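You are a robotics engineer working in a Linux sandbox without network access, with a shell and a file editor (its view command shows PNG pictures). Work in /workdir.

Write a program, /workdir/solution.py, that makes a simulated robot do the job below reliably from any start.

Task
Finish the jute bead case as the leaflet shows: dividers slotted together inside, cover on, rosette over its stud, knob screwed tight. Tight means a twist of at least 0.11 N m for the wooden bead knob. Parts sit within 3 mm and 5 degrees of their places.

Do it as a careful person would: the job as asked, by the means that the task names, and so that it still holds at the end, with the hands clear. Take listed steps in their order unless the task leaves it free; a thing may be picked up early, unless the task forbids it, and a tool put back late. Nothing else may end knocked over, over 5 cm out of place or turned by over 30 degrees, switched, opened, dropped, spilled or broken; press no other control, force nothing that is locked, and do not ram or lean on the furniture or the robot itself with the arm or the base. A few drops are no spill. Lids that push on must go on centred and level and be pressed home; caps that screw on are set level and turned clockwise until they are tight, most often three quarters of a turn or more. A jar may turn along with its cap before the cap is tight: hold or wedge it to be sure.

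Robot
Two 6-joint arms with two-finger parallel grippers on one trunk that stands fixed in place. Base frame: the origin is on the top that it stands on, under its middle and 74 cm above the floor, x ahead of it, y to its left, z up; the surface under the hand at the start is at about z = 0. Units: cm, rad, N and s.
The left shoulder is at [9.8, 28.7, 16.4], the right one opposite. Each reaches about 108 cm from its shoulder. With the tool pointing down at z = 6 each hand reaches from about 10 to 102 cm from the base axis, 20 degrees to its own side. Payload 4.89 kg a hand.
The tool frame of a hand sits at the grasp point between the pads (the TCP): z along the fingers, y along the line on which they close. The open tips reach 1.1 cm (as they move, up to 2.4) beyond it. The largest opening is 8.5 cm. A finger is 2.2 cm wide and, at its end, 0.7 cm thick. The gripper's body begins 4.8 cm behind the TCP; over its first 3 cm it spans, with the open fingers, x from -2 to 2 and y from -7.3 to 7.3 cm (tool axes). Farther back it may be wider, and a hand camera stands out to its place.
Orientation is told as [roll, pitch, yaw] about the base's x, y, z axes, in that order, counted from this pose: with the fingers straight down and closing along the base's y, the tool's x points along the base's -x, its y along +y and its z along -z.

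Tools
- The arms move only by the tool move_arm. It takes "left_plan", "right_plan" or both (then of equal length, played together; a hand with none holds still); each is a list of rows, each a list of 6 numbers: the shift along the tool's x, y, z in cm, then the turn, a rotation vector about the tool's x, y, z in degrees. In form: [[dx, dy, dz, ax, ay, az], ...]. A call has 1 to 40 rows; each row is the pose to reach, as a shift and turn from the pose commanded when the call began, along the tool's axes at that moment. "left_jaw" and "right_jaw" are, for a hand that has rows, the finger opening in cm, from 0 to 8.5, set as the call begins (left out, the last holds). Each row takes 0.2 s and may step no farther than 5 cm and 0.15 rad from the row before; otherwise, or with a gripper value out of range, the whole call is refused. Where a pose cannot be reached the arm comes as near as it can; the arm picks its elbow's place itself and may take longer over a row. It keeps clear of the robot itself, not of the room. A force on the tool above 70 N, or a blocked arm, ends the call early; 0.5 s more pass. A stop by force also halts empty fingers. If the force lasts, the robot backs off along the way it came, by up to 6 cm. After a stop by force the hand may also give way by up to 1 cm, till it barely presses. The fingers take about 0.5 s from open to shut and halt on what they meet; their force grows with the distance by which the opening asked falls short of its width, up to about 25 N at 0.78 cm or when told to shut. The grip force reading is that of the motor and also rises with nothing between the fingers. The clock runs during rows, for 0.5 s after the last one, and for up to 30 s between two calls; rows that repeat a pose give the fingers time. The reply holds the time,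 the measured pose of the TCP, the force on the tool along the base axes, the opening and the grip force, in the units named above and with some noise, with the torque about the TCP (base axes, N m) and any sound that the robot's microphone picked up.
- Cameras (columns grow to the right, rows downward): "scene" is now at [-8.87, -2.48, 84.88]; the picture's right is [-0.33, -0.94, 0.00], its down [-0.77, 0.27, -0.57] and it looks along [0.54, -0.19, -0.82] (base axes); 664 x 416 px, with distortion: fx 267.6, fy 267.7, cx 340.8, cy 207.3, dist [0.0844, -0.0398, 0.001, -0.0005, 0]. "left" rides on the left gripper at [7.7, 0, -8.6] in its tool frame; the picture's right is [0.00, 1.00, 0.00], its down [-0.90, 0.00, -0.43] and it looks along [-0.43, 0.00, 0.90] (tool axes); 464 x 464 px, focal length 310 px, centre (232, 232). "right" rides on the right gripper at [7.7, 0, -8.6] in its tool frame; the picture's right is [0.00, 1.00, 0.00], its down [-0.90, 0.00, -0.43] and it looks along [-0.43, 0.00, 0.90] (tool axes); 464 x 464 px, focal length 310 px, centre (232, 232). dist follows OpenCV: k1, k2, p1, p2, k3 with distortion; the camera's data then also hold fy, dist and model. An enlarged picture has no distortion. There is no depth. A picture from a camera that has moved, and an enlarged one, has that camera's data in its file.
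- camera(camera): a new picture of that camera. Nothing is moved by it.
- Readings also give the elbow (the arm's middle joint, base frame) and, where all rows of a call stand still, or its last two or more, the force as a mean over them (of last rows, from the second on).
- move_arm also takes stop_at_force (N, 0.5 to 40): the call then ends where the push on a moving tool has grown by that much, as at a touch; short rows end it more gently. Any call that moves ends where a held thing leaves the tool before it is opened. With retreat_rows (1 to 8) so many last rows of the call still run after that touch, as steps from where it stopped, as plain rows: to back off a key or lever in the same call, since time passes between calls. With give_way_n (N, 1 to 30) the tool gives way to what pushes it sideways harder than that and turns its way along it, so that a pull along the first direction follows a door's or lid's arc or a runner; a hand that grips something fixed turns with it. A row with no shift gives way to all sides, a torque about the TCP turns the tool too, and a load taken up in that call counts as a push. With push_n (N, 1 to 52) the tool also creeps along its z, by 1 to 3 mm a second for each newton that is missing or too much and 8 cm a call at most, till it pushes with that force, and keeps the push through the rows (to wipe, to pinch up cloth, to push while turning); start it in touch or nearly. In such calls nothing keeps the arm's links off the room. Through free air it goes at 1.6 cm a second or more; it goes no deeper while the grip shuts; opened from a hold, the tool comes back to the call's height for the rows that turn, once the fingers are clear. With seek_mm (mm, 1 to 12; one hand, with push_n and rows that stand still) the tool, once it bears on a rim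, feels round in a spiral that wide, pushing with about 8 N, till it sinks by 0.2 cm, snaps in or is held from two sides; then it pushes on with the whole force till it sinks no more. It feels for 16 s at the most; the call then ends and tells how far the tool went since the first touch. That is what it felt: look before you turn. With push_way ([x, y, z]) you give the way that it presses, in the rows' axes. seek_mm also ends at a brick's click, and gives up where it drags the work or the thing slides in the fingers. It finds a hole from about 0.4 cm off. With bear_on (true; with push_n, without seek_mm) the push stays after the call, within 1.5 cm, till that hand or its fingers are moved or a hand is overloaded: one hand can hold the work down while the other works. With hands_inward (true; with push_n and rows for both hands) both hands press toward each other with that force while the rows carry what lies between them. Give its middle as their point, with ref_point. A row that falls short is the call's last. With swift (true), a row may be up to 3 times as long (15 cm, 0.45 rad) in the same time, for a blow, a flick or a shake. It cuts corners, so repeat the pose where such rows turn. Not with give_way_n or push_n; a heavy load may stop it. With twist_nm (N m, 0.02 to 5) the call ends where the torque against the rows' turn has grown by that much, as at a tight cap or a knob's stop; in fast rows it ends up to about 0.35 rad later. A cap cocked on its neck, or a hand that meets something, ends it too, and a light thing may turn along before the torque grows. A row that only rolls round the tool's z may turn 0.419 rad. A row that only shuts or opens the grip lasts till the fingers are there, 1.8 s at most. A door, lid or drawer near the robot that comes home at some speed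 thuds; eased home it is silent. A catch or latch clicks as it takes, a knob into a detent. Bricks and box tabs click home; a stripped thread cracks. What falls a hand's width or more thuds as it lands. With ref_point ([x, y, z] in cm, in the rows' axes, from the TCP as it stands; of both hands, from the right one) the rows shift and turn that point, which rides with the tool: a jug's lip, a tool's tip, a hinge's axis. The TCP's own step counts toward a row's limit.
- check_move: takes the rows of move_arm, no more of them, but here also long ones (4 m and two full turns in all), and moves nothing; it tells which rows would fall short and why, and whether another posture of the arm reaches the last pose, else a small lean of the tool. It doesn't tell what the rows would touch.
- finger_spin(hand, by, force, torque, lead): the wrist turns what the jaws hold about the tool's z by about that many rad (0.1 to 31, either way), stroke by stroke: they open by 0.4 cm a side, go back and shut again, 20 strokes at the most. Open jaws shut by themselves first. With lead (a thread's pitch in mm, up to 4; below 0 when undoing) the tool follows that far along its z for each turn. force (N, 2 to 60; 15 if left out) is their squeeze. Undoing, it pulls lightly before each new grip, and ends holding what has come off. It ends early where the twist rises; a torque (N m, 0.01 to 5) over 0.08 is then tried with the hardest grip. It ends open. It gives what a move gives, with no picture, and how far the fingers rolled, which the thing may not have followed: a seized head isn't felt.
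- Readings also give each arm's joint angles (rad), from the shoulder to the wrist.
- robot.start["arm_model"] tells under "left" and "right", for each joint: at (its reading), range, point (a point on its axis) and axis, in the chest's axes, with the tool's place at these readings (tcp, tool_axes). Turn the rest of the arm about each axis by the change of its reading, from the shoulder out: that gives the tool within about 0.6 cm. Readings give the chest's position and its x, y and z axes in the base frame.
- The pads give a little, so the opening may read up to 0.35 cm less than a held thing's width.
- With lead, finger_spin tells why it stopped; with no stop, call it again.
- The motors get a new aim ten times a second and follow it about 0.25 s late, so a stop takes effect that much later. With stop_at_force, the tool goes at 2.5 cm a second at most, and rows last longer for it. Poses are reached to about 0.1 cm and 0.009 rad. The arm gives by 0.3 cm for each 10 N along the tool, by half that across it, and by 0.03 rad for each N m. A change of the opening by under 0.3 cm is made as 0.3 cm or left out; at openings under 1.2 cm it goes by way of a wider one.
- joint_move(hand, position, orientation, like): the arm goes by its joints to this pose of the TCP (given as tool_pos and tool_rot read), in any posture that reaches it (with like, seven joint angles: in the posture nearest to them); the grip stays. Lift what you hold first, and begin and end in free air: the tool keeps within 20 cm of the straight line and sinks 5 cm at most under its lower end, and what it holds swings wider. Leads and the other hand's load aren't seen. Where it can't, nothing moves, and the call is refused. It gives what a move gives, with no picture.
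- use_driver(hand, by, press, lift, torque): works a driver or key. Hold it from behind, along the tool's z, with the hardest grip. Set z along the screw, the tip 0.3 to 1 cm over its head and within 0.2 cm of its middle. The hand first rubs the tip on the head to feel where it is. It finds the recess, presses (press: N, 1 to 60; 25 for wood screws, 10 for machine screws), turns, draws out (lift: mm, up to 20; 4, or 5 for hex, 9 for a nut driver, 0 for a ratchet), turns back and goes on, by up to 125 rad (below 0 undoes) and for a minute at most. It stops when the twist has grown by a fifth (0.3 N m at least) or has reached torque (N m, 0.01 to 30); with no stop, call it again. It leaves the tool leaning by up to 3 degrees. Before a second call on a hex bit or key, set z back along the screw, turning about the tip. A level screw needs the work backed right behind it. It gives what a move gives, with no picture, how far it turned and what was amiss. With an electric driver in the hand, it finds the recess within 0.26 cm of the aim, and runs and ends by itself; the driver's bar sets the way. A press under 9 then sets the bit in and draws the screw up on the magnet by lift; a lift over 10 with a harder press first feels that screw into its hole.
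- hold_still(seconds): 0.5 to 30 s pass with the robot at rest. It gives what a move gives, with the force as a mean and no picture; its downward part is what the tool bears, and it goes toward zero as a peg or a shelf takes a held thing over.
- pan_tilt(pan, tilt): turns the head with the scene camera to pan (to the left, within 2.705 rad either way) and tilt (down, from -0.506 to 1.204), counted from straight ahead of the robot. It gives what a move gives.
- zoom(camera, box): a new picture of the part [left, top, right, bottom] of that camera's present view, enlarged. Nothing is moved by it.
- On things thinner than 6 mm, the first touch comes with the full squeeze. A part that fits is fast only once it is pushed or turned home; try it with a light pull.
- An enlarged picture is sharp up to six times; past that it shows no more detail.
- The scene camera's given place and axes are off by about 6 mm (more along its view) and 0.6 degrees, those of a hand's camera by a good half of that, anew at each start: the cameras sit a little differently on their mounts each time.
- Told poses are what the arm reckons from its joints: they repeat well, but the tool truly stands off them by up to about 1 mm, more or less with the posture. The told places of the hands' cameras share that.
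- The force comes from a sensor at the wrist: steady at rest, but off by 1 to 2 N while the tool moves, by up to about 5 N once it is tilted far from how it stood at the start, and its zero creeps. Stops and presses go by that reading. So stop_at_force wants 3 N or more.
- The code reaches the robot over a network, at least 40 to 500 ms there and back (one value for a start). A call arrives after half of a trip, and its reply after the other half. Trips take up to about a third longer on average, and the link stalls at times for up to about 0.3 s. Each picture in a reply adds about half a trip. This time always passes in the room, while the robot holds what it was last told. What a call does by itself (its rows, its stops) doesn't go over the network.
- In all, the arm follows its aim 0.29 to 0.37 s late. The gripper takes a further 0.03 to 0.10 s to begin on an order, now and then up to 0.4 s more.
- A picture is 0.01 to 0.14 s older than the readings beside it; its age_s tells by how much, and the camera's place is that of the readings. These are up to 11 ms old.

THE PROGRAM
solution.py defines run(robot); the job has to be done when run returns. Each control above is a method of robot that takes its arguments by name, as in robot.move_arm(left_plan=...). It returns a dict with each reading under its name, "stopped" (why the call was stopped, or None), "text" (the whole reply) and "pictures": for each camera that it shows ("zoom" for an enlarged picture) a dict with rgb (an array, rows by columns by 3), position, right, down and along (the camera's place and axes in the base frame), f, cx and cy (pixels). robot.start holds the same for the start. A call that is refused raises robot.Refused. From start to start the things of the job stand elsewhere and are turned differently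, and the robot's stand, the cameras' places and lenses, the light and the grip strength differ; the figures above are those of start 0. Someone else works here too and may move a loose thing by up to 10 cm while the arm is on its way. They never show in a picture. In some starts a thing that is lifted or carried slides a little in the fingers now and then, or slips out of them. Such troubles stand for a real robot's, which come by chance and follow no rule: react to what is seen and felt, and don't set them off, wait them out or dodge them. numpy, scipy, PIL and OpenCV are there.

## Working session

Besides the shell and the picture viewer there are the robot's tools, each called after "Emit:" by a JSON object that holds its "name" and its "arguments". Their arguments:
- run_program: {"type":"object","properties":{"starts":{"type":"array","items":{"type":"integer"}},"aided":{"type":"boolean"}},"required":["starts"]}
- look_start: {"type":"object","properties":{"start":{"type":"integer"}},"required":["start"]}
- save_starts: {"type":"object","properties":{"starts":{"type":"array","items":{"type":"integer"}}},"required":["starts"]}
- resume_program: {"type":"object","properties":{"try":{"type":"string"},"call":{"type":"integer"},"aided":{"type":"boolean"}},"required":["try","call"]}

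Start 0 reads:
t: 0.0
left_tool_pos: [49.38, 40.57, 33.34]
left_tool_rot: [-0.002, 0.0, 0.002]
left_wrist_force: [0.0, 0.0, 0.0]
left_torque: [0.0, 0.0, 0.0]
left_gripper_width: 8.53
left_grasp_force: 0.0
left_joint angles: [-0.283, -0.187, 0.0, 1.773, 1.585, 1.569, -0.281]
left_elbow: [-1.39, 39.09, 58.2]
right_tool_pos: [55.9, -4.92, 28.42]
right_tool_rot: [0.0, 0.0, 0.0]
right_wrist_force: [0.0, 0.0, 0.0]
right_torque: [0.0, 0.0, 0.0]
right_gripper_width: 8.53
right_grasp_force: 0.0
right_joint angles: [0.422, 0.281, 0.0, 1.408, 1.688, 1.571, 0.422]
right_elbow: [16.49, -36.48, 57.21]
chest position: [-0.0, -0.0, 16.42]
chest axes: [[1.0, 0.0, 0.0], [0.0, 1.0, 0.0], [0.0, 0.0, 1.0]]
head pan, tilt: [-0.335, 0.96]
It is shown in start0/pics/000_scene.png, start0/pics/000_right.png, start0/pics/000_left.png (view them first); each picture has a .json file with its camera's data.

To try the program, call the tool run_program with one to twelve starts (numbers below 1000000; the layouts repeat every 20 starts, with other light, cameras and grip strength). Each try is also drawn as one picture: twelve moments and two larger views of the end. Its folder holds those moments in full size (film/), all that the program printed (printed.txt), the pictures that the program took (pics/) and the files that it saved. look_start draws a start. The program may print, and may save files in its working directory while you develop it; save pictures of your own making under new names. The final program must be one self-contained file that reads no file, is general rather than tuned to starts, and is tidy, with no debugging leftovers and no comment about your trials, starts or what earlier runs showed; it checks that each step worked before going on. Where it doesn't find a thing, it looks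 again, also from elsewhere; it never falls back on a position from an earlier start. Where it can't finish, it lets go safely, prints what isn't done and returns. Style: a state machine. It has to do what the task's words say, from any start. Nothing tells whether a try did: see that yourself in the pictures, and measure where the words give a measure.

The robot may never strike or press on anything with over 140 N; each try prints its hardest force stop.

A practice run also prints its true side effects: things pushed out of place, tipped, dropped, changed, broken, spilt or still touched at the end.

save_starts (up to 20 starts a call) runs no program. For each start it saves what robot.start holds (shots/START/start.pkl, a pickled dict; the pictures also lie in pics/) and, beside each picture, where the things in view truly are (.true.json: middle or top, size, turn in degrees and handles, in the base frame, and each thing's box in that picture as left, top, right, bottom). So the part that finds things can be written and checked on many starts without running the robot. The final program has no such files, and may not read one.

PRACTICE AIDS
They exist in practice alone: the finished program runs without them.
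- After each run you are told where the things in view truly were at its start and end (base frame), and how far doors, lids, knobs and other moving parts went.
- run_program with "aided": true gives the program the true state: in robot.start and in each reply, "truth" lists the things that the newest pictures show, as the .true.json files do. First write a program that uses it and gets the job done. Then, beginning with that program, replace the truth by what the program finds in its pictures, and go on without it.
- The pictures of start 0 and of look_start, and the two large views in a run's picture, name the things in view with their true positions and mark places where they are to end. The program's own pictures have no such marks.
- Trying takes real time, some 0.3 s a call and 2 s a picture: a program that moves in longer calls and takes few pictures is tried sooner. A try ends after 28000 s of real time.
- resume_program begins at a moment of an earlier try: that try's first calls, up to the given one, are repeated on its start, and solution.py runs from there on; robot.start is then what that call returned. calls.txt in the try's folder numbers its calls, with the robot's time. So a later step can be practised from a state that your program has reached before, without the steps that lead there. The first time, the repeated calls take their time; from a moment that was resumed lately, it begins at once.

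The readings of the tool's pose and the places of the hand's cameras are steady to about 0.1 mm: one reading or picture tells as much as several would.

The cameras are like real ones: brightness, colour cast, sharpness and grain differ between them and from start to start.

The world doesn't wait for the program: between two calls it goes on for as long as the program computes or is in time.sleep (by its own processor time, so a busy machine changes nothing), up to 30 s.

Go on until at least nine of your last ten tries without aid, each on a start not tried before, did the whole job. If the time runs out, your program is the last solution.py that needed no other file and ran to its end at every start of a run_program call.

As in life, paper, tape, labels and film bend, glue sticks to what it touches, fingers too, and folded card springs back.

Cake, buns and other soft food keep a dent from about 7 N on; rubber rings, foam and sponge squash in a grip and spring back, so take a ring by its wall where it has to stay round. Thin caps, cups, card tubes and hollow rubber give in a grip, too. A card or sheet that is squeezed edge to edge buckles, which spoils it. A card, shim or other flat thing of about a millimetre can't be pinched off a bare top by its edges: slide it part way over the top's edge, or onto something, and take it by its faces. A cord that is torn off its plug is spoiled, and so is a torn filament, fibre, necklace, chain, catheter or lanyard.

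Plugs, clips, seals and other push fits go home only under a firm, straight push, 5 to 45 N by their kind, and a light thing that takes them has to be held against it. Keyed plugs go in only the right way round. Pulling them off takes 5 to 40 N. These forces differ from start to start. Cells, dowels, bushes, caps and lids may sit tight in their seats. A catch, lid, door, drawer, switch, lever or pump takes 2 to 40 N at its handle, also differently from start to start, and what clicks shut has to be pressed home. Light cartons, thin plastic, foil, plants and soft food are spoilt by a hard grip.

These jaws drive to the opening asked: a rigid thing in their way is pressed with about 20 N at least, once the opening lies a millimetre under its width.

```bash
cd /workdir; ls -laR . | head -50; for f in start0/pics/*.json; do echo $f; cat $f; echo; done; nproc; free -g; python3 --version; pip list 2>/dev/null
```

```text
.:
total 16
drwxr-xr-x  4 agent agent 4096 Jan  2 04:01 .
drwxr-xr-x 22 root  root  4096 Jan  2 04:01 ..
drwxr-xr-x  2 agent agent 4096 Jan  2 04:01 pics
drwxr-xr-x  3 agent agent 4096 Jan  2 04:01 start0

./pics:
total 8
drwxr-xr-x 2 agent agent 4096 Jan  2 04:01 .
drwxr-xr-x 4 agent agent 4096 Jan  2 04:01 ..

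./start0:
total 12
drwxr-xr-x 3 agent agent 4096 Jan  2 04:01 .
drwxr-xr-x 4 agent agent 4096 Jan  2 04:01 ..
drwxr-xr-x 2 agent agent 4096 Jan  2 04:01 pics

./start0/pics:
total 1020
drwxr-xr-x 2 agent agent   4096 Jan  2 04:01 .
drwxr-xr-x 3 agent agent   4096 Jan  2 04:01 ..
-rw-r--r-- 1 agent agent    192 Jan  1  1970 000_left.json
-rw-r--r-- 1 agent agent 250332 Jan  1  1970 000_left.png
-rw-r--r-- 1 agent agent    191 Jan  1  1970 000_right.json
-rw-r--r-- 1 agent agent 333194 Jan  1  1970 000_right.png
-rw-r--r-- 1 agent agent    273 Jan  1  1970 000_scene.json
-rw-r--r-- 1 agent agent 431463 Jan  1  1970 000_scene.png
start0/pics/000_left.json
{"position": [41.71, 40.61, 42.0], "right": [-0.0006, 1.0, -0.0002], "down": [0.9036, 0.0007, 0.4284], "along": [0.4284, 0.0002, -0.9036], "f": 309.5, "cx": 232.0, "cy": 232.0, "age_s": 0.051}
start0/pics/000_right.json
{"position": [48.08, -4.9, 37.17], "right": [0.0011, 1.0, 0.0013], "down": [0.9035, -0.0015, 0.4286], "along": [0.4286, 0.0007, -0.9035], "f": 309.5, "cx": 232.0, "cy": 232.0, "age_s": 0.021}
start0/pics/000_scene.json
{"position": [-8.87, -2.48, 84.88], "right": [-0.3291, -0.9443, 0.0], "down": [-0.7735, 0.2696, -0.5736], "along": [0.5416, -0.1888, -0.8192], "f": 267.6, "cx": 340.8, "cy": 207.3, "fy": 267.7, "dist": [0.0844, -0.0398, 0.001, -0.0005, 0], "model": "radial", "age_s": 0.03}
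2
               total        used        free      shared  buff/cache   available
Mem:               3           0           3           0           0           3
Swap:              0           0           0
Python 3.13.15
```

View /workdir/start0/pics/000_scene.png

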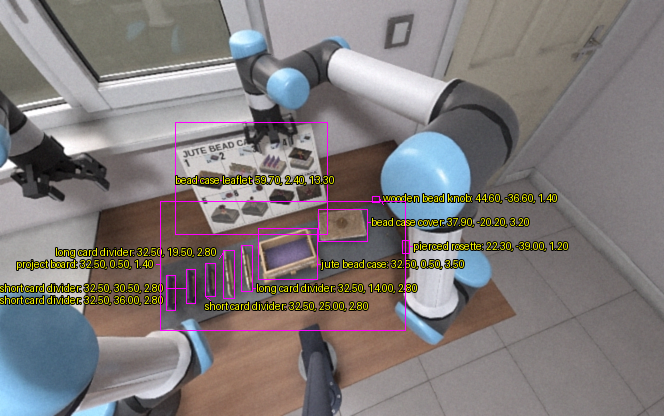

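View /workdir/start0/pics/000_right.png

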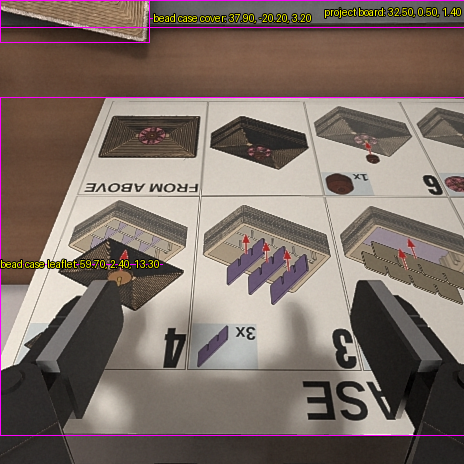

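View /workdir/start0/pics/000_left.png

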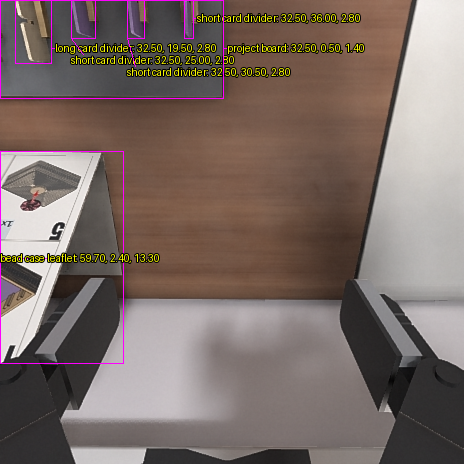

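Emit:
{"name": "save_starts", "arguments": {"starts": [0,1,2,3,4,5,6,7,8,9,10,11,12,13,14,15,16,17,18,19]}}

```text
shots/0: start.pkl, pics/000_scene.true.json, pics/000_right.true.json, pics/000_left.true.json
shots/1: start.pkl, pics/000_scene.true.json, pics/000_right.true.json, pics/000_left.true.json
shots/2: start.pkl, pics/000_scene.true.json, pics/000_right.true.json, pics/000_left.true.json
shots/3: start.pkl, pics/000_scene.true.json, pics/000_right.true.json, pics/000_left.true.json
shots/4: start.pkl, pics/000_scene.true.json, pics/000_right.true.json, pics/000_left.true.json
shots/5: start.pkl, pics/000_scene.true.json, pics/000_right.true.json, pics/000_left.true.json
shots/6: start.pkl, pics/000_scene.true.json, pics/000_right.true.json, pics/000_left.true.json
shots/7: start.pkl, pics/000_scene.true.json, pics/000_right.true.json, pics/000_left.true.json
shots/8: start.pkl, pics/000_scene.true.json, pics/000_right.true.json, pics/000_left.true.json
shots/9: start.pkl, pics/000_scene.true.json, pics/000_right.true.json, pics/000_left.true.json
shots/10: start.pkl, pics/000_scene.true.json, pics/000_right.true.json, pics/000_left.true.json
shots/11: start.pkl, pics/000_scene.true.json, pics/000_right.true.json, pics/000_left.true.json
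shots/12: start.pkl, pics/000_scene.true.json, pics/000_right.true.json, pics/000_left.true.json
shots/13: start.pkl, pics/000_scene.true.json, pics/000_right.true.json, pics/000_left.true.json
shots/14: start.pkl, pics/000_scene.true.json, pics/000_right.true.json, pics/000_left.true.json
shots/15: start.pkl, pics/000_scene.true.json, pics/000_right.true.json, pics/000_left.true.json
shots/16: start.pkl, pics/000_scene.true.json, pics/000_right.true.json, pics/000_left.true.json
shots/17: start.pkl, pics/000_scene.true.json, pics/000_right.true.json, pics/000_left.true.json
shots/18: start.pkl, pics/000_scene.true.json, pics/000_right.true.json, pics/000_left.true.json
shots/19: start.pkl, pics/000_scene.true.json, pics/000_right.true.json, pics/000_left.true.json
```

Emit:
{"name": "look_start", "arguments": {"start": 1}}

```text
t: 0.0
left_tool_pos: [50.24, 46.41, 34.44]
left_tool_rot: [0.0, 0.0, 0.002]
left_wrist_force: [0.0, 0.0, 0.0]
left_torque: [0.0, 0.0, 0.0]
left_gripper_width: 8.53
left_grasp_force: 0.1
left_joint angles: [-0.405, -0.161, 0.0, 1.724, 1.564, 1.571, -0.405]
left_elbow: [-0.01, 38.7, 58.39]
right_tool_pos: [56.09, 0.32, 30.97]
right_tool_rot: [0.0, 0.0, 0.002]
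right_wrist_force: [0.0, 0.0, 0.0]
right_torque: [0.0, 0.0, 0.0]
right_gripper_width: 8.53
right_grasp_force: 0.1
right_joint angles: [0.496, 0.36, 0.0, 1.236, 1.597, 1.571, 0.494]
right_elbow: [18.9, -34.3, 56.2]
chest position: [0.0, -0.0, 16.41]
chest axes: [[1.0, 0.0004, 0.0], [-0.0004, 1.0, 0.0], [0.0, 0.0, 1.0]]
head pan, tilt: [0.07, 1.127]
pictures: runs/002_start1/pics/000_scene.png, runs/002_start1/pics/000_right.png, runs/002_start1/pics/000_left.png
```

```bash
cd /workdir; ls; ls shots/0 shots/0/pics; cat shots/0/pics/000_scene.true.json; echo; cat shots/0/pics/000_right.true.json; python3 -c "
import pickle
d=pickle.load(open('shots/0/start.pkl','rb'))
for k,v in d.items():
    if k=='pictures':
        for c,p in v.items(): print(c,{a:(b if a!='rgb' else b.shape) for a,b in p.items()})
    else: print(k,repr(v))
"; python3 -c "import numpy,scipy,cv2,PIL;print(numpy.__version__,scipy.__version__,cv2.__version__,PIL.__version__)"
```

```text
pics
runs
shots
start0
shots/0:
pics
start.pkl

shots/0/pics:
000_left.json
000_left.png
000_left.true.json
000_right.json
000_right.png
000_right.true.json
000_scene.json
000_scene.png
000_scene.true.json
{"time_s": 0.0, "things": [{"name": "long card divider", "centre": [32.5, 14.0, 2.8], "size": [14.8, 0.3, 3.8], "yaw": 0.0, "tilt": 0, "foot_top_z": [0.9, 4.7], "box": [241, 245, 252, 291]}, {"name": "long card divider", "centre": [32.5, 19.5, 2.8], "size": [14.8, 0.3, 3.8], "yaw": 0.0, "tilt": 0, "foot_top_z": [0.9, 4.7], "box": [223, 250, 234, 298]}, {"name": "short card divider", "centre": [32.5, 25.0, 2.8], "size": [9.8, 0.3, 3.8], "yaw": 0.0, "tilt": 0, "foot_top_z": [0.9, 4.7], "box": [205, 263, 215, 296]}, {"name": "short card divider", "centre": [32.5, 30.5, 2.8], "size": [9.8, 0.3, 3.8], "yaw": 0.0, "tilt":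 0, "foot_top_z": [0.9, 4.7], "box": [186, 269, 195, 303]}, {"name": "short card divider", "centre": [32.5, 36.0, 2.8], "size": [9.8, 0.3, 3.8], "yaw": 0.0, "tilt": 0, "foot_top_z": [0.9, 4.7], "box": [166, 275, 175, 310]}, {"name": "bead case cover", "centre": [37.9, -20.2, 3.2], "size": [16.4, 11.4, 4.6], "yaw": -102.0, "tilt": 0, "foot_top_z": [0.9, 5.5], "box": [318, 209, 367, 241]}, {"name": "pierced rosette", "centre": [22.3, -39.0, 1.2], "size": [4.8, 4.8, 0.9], "yaw": 59.0, "tilt": 19, "foot_top_z": [-0.3, 2.7], "box": [402, 240, 409, 253]}, {"name": "wooden bead knob", "centre": [44.6, -36.6, 1.4], "size": [2.4, 2.3, 2.0], "yaw": -9.0, "tilt": 27, "foot_top_z": [-0.1, 2.9], "box": [372, 196, 379, 202]}, {"name": "bead case leaflet", "centre": [59.7, 2.4, 13.3], "size": [42.0, 19.3, 26.5], "yaw": -90.0, "tilt": 0, "foot_top_z": [0.0, 26.5], "box": [175, 122, 327, 234]}, {"name": "jute bead case", "centre": [32.5, 0.5, 3.5], "size": [16.4, 11.4, 5.2], "yaw": -90.0, "tilt": 0, "foot_top_z": [0.9, 6.1], "box": [258, 228, 317, 279]}, {"name": "project board", "centre": [32.5, 0.5, 1.4], "size": [78.0, 22.0, 2.7], "yaw": -90.0, "tilt": 0, "foot_top_z": [0.0, 2.7], "box": [160, 201, 405, 330]}]}
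{"time_s": 0.0, "things": [{"name": "long card divider", "centre": [32.5, 14.0, 2.8], "size": [14.8, 0.3, 3.8], "yaw": 0.0, "tilt": 0, "foot_top_z": [0.9, 4.7]}, {"name": "long card divider", "centre": [32.5, 19.5, 2.8], "size": [14.8, 0.3, 3.8], "yaw": 0.0, "tilt": 0, "foot_top_z": [0.9, 4.7]}, {"name": "short card divider", "centre": [32.5, 25.0, 2.8], "size": [9.8, 0.3, 3.8], "yaw": 0.0, "tilt": 0, "foot_top_z": [0.9, 4.7]}, {"name": "short card divider", "centre": [32.5, 30.5, 2.8], "size": [9.8, 0.3, 3.8], "yaw": 0.0, "tilt": 0, "foot_top_z": [0.9, 4.7]}, {"name": "short card divider", "centre": [32.5, 36.0, 2.8], "size": [9.8, 0.3, 3.8], "yaw": 0.0, "tilt": 0, "foot_top_z": [0.9, 4.7]}, {"name": "bead case cover", "centre": [37.9, -20.2, 3.2], "size": [16.4, 11.4, 4.6], "yaw": -102.0, "tilt": 0, "foot_top_z": [0.9, 5.5], "box": [0, 0, 149, 42]}, {"name": "pierced rosette", "centre": [22.3, -39.0, 1.2], "size": [4.8, 4.8, 0.9], "yaw": 59.0, "tilt": 19, "foot_top_z": [-0.3, 2.7]}, {"name": "wooden bead knob", "centre": [44.6, -36.6, 1.4], "size": [2.4, 2.3, 2.0], "yaw": -9.0, "tilt": 27, "foot_top_z": [-0.1, 2.9]}, {"name": "bead case leaflet", "centre": [59.7, 2.4, 13.3], "size": [42.0, 19.3, 26.5], "yaw": -90.0, "tilt": 0, "foot_top_z": [0.0, 26.5], "box": [0, 97, 464, 435]}, {"name": "jute bead case", "centre": [32.5, 0.5, 3.5], "size": [16.4, 11.4, 5.2], "yaw": -90.0, "tilt": 0, "foot_top_z": [0.9, 6.1]}, {"name": "project board", "centre": [32.5, 0.5, 1.4], "size": [78.0, 22.0, 2.7], "yaw": -90.0, "tilt": 0, "foot_top_z": [0.0, 2.7], "box": [0, 0, 464, 27]}]}stopped None
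text 't: 0.0\nleft_tool_pos: [49.38, 40.57, 33.34]\nleft_tool_rot: [-0.002, 0.0, 0.002]\nleft_wrist_force: [0.0, 0.0, 0.0]\nleft_torque: [0.0, 0.0, 0.0]\nleft_gripper_width: 8.53\nleft_grasp_force: 0.0\nleft_joint angles: [-0.283, -0.187, 0.0, 1.773, 1.585, 1.569, -0.281]\nleft_elbow: [-1.39, 39.09, 58.2]\nright_tool_pos: [55.9, -4.92, 28.42]\nright_tool_rot: [0.0, 0.0, 0.0]\nright_wrist_force: [0.0, 0.0, 0.0]\nright_torque: [0.0, 0.0, 0.0]\nright_gripper_width: 8.53\nright_grasp_force: 0.0\nright_joint angles: [0.422, 0.281, 0.0, 1.408, 1.688, 1.571, 0.422]\nright_elbow: [16.49, -36.48, 57.21]\nchest position: [-0.0, -0.0, 16.42]\nchest axes: [[1.0, 0.0, 0.0], [0.0, 1.0, 0.0], [0.0, 0.0, 1.0]]\nhead pan, tilt: [-0.335, 0.96]'
t 0.0
left_tool_pos [49.38, 40.57, 33.34]
left_tool_rot [-0.002, 0.0, 0.002]
left_wrist_force [0.0, 0.0, 0.0]
left_torque [0.0, 0.0, 0.0]
left_gripper_width 8.53
left_grasp_force 0.0
left_joint angles [-0.283, -0.187, 0.0, 1.773, 1.585, 1.569, -0.281]
left_elbow [-1.39, 39.09, 58.2]
right_tool_pos [55.9, -4.92, 28.42]
right_tool_rot [0.0, 0.0, 0.0]
right_wrist_force [0.0, 0.0, 0.0]
right_torque [0.0, 0.0, 0.0]
right_gripper_width 8.53
right_grasp_force 0.0
right_joint angles [0.422, 0.281, 0.0, 1.408, 1.688, 1.571, 0.422]
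right_elbow [16.49, -36.48, 57.21]
chest position [-0.0, -0.0, 16.42]
chest axes [[1.0, 0.0, 0.0], [0.0, 1.0, 0.0], [0.0, 0.0, 1.0]]
head pan, tilt [-0.335, 0.96]
scene {'position': array([-8.87, -2.48, 84.88]), 'right': array([-0.3291, -0.9443,  0.    ]), 'down': array([-0.7735,  0.2696, -0.5736]), 'along': array([ 0.5416, -0.1888, -0.8192]), 'f': 267.6, 'cx': 340.8, 'cy': 207.3, 'fy': 267.7, 'dist': array([ 0.0844, -0.0398,  0.001 , -0.0005,  0.    ]), 'model': 'radial', 'age_s': 0.03, 'rgb': (416, 664, 3)}
right {'position': array([48.08, -4.9 , 37.17]), 'right': array([0.0011, 1.    , 0.0013]), 'down': array([ 0.9035, -0.0015,  0.4286]), 'along': array([ 4.286e-01,  7.000e-04, -9.035e-01]), 'f': 309.5, 'cx': 232.0, 'cy': 232.0, 'age_s': 0.021, 'rgb': (464, 464, 3)}
left {'position': array([41.71, 40.61, 42.  ]), 'right': array([-6.e-04,  1.e+00, -2.e-04]), 'down': array([9.036e-01, 7.000e-04, 4.284e-01]), 'along': array([ 4.284e-01,  2.000e-04, -9.036e-01]), 'f': 309.5, 'cx': 232.0, 'cy': 232.0, 'age_s': 0.051, 'rgb': (464, 464, 3)}
arm_model {'left': {'at': [-0.28222, -0.1871, 0.0, 1.77325, 1.58511, 1.56905, -0.28117], 'range': [[-2.96706, 2.96706], [-1.65806, 1.95477], [0.0, 0.0], [0.03491, 2.86234], [-1.15192, 4.76475], [-2.96706, 2.96706], [-3.05433, 3.05433]], 'point': [[6.0, 42.0, 0.0], [9.84, 28.75, 0.0], [9.84, 28.75, 0.0], [-1.4, 39.13, 41.76], [36.25, 50.04, 41.16], [39.78, 37.84, 41.16], [49.38, 40.61, 31.15]], 'axis': [[0.0, 0.0, -1.0], [-0.2784, 0.9605, 0.0], [0.0, 0.0, 0.0], [-0.2784, 0.9605, 0.0], [0.2784, -0.9605, 0.0], [0.9605, 0.2784, -0.0011], [0.0006, 0.002, 1.0]], 'slides': [False, False, False, False, False, False, False], 'tcp': [49.37, 40.58, 16.94], 'tool_axes': [[-1.0, -0.001, 0.0006], [-0.001, 1.0, -0.002], [-0.0006, -0.002, -1.0]]}, 'right':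 {'at': [0.4222, 0.28117, 0.0, 1.40778, 1.68826, 1.57097, 0.42254], 'range': [[-2.96706, 2.96706], [-1.65806, 1.95477], [0.0, 0.0], [0.03491, 2.86234], [-1.15192, 4.76475], [-2.96706, 2.96706], [-3.05433, 3.05433]], 'point': [[6.0, -42.0, 0.0], [0.34, -29.41, 0.0], [0.34, -29.41, 0.0], [16.47, -36.53, 40.84], [51.98, -20.58, 36.22], [46.77, -8.99, 36.22], [55.89, -4.9, 26.22]], 'axis': [[0.0, 0.0, 1.0], [-0.4098, 0.9122, 0.0], [0.0, 0.0, 0.0], [-0.4098, 0.9122, 0.0], [0.4098, -0.9122, 0.0], [-0.9122, -0.4098, 0.0005], [-0.0004, -0.0003, -1.0]], 'slides': [False, False, False, False, False, False, False], 'tcp': [55.88, -4.9, 12.01], 'tool_axes': [[-1.0, 0.0003, 0.0004], [0.0003, 1.0, -0.0003], [-0.0004, -0.0003, -1.0]]}}
2.3.5 1.16.1 4.12.0 12.3.0
```

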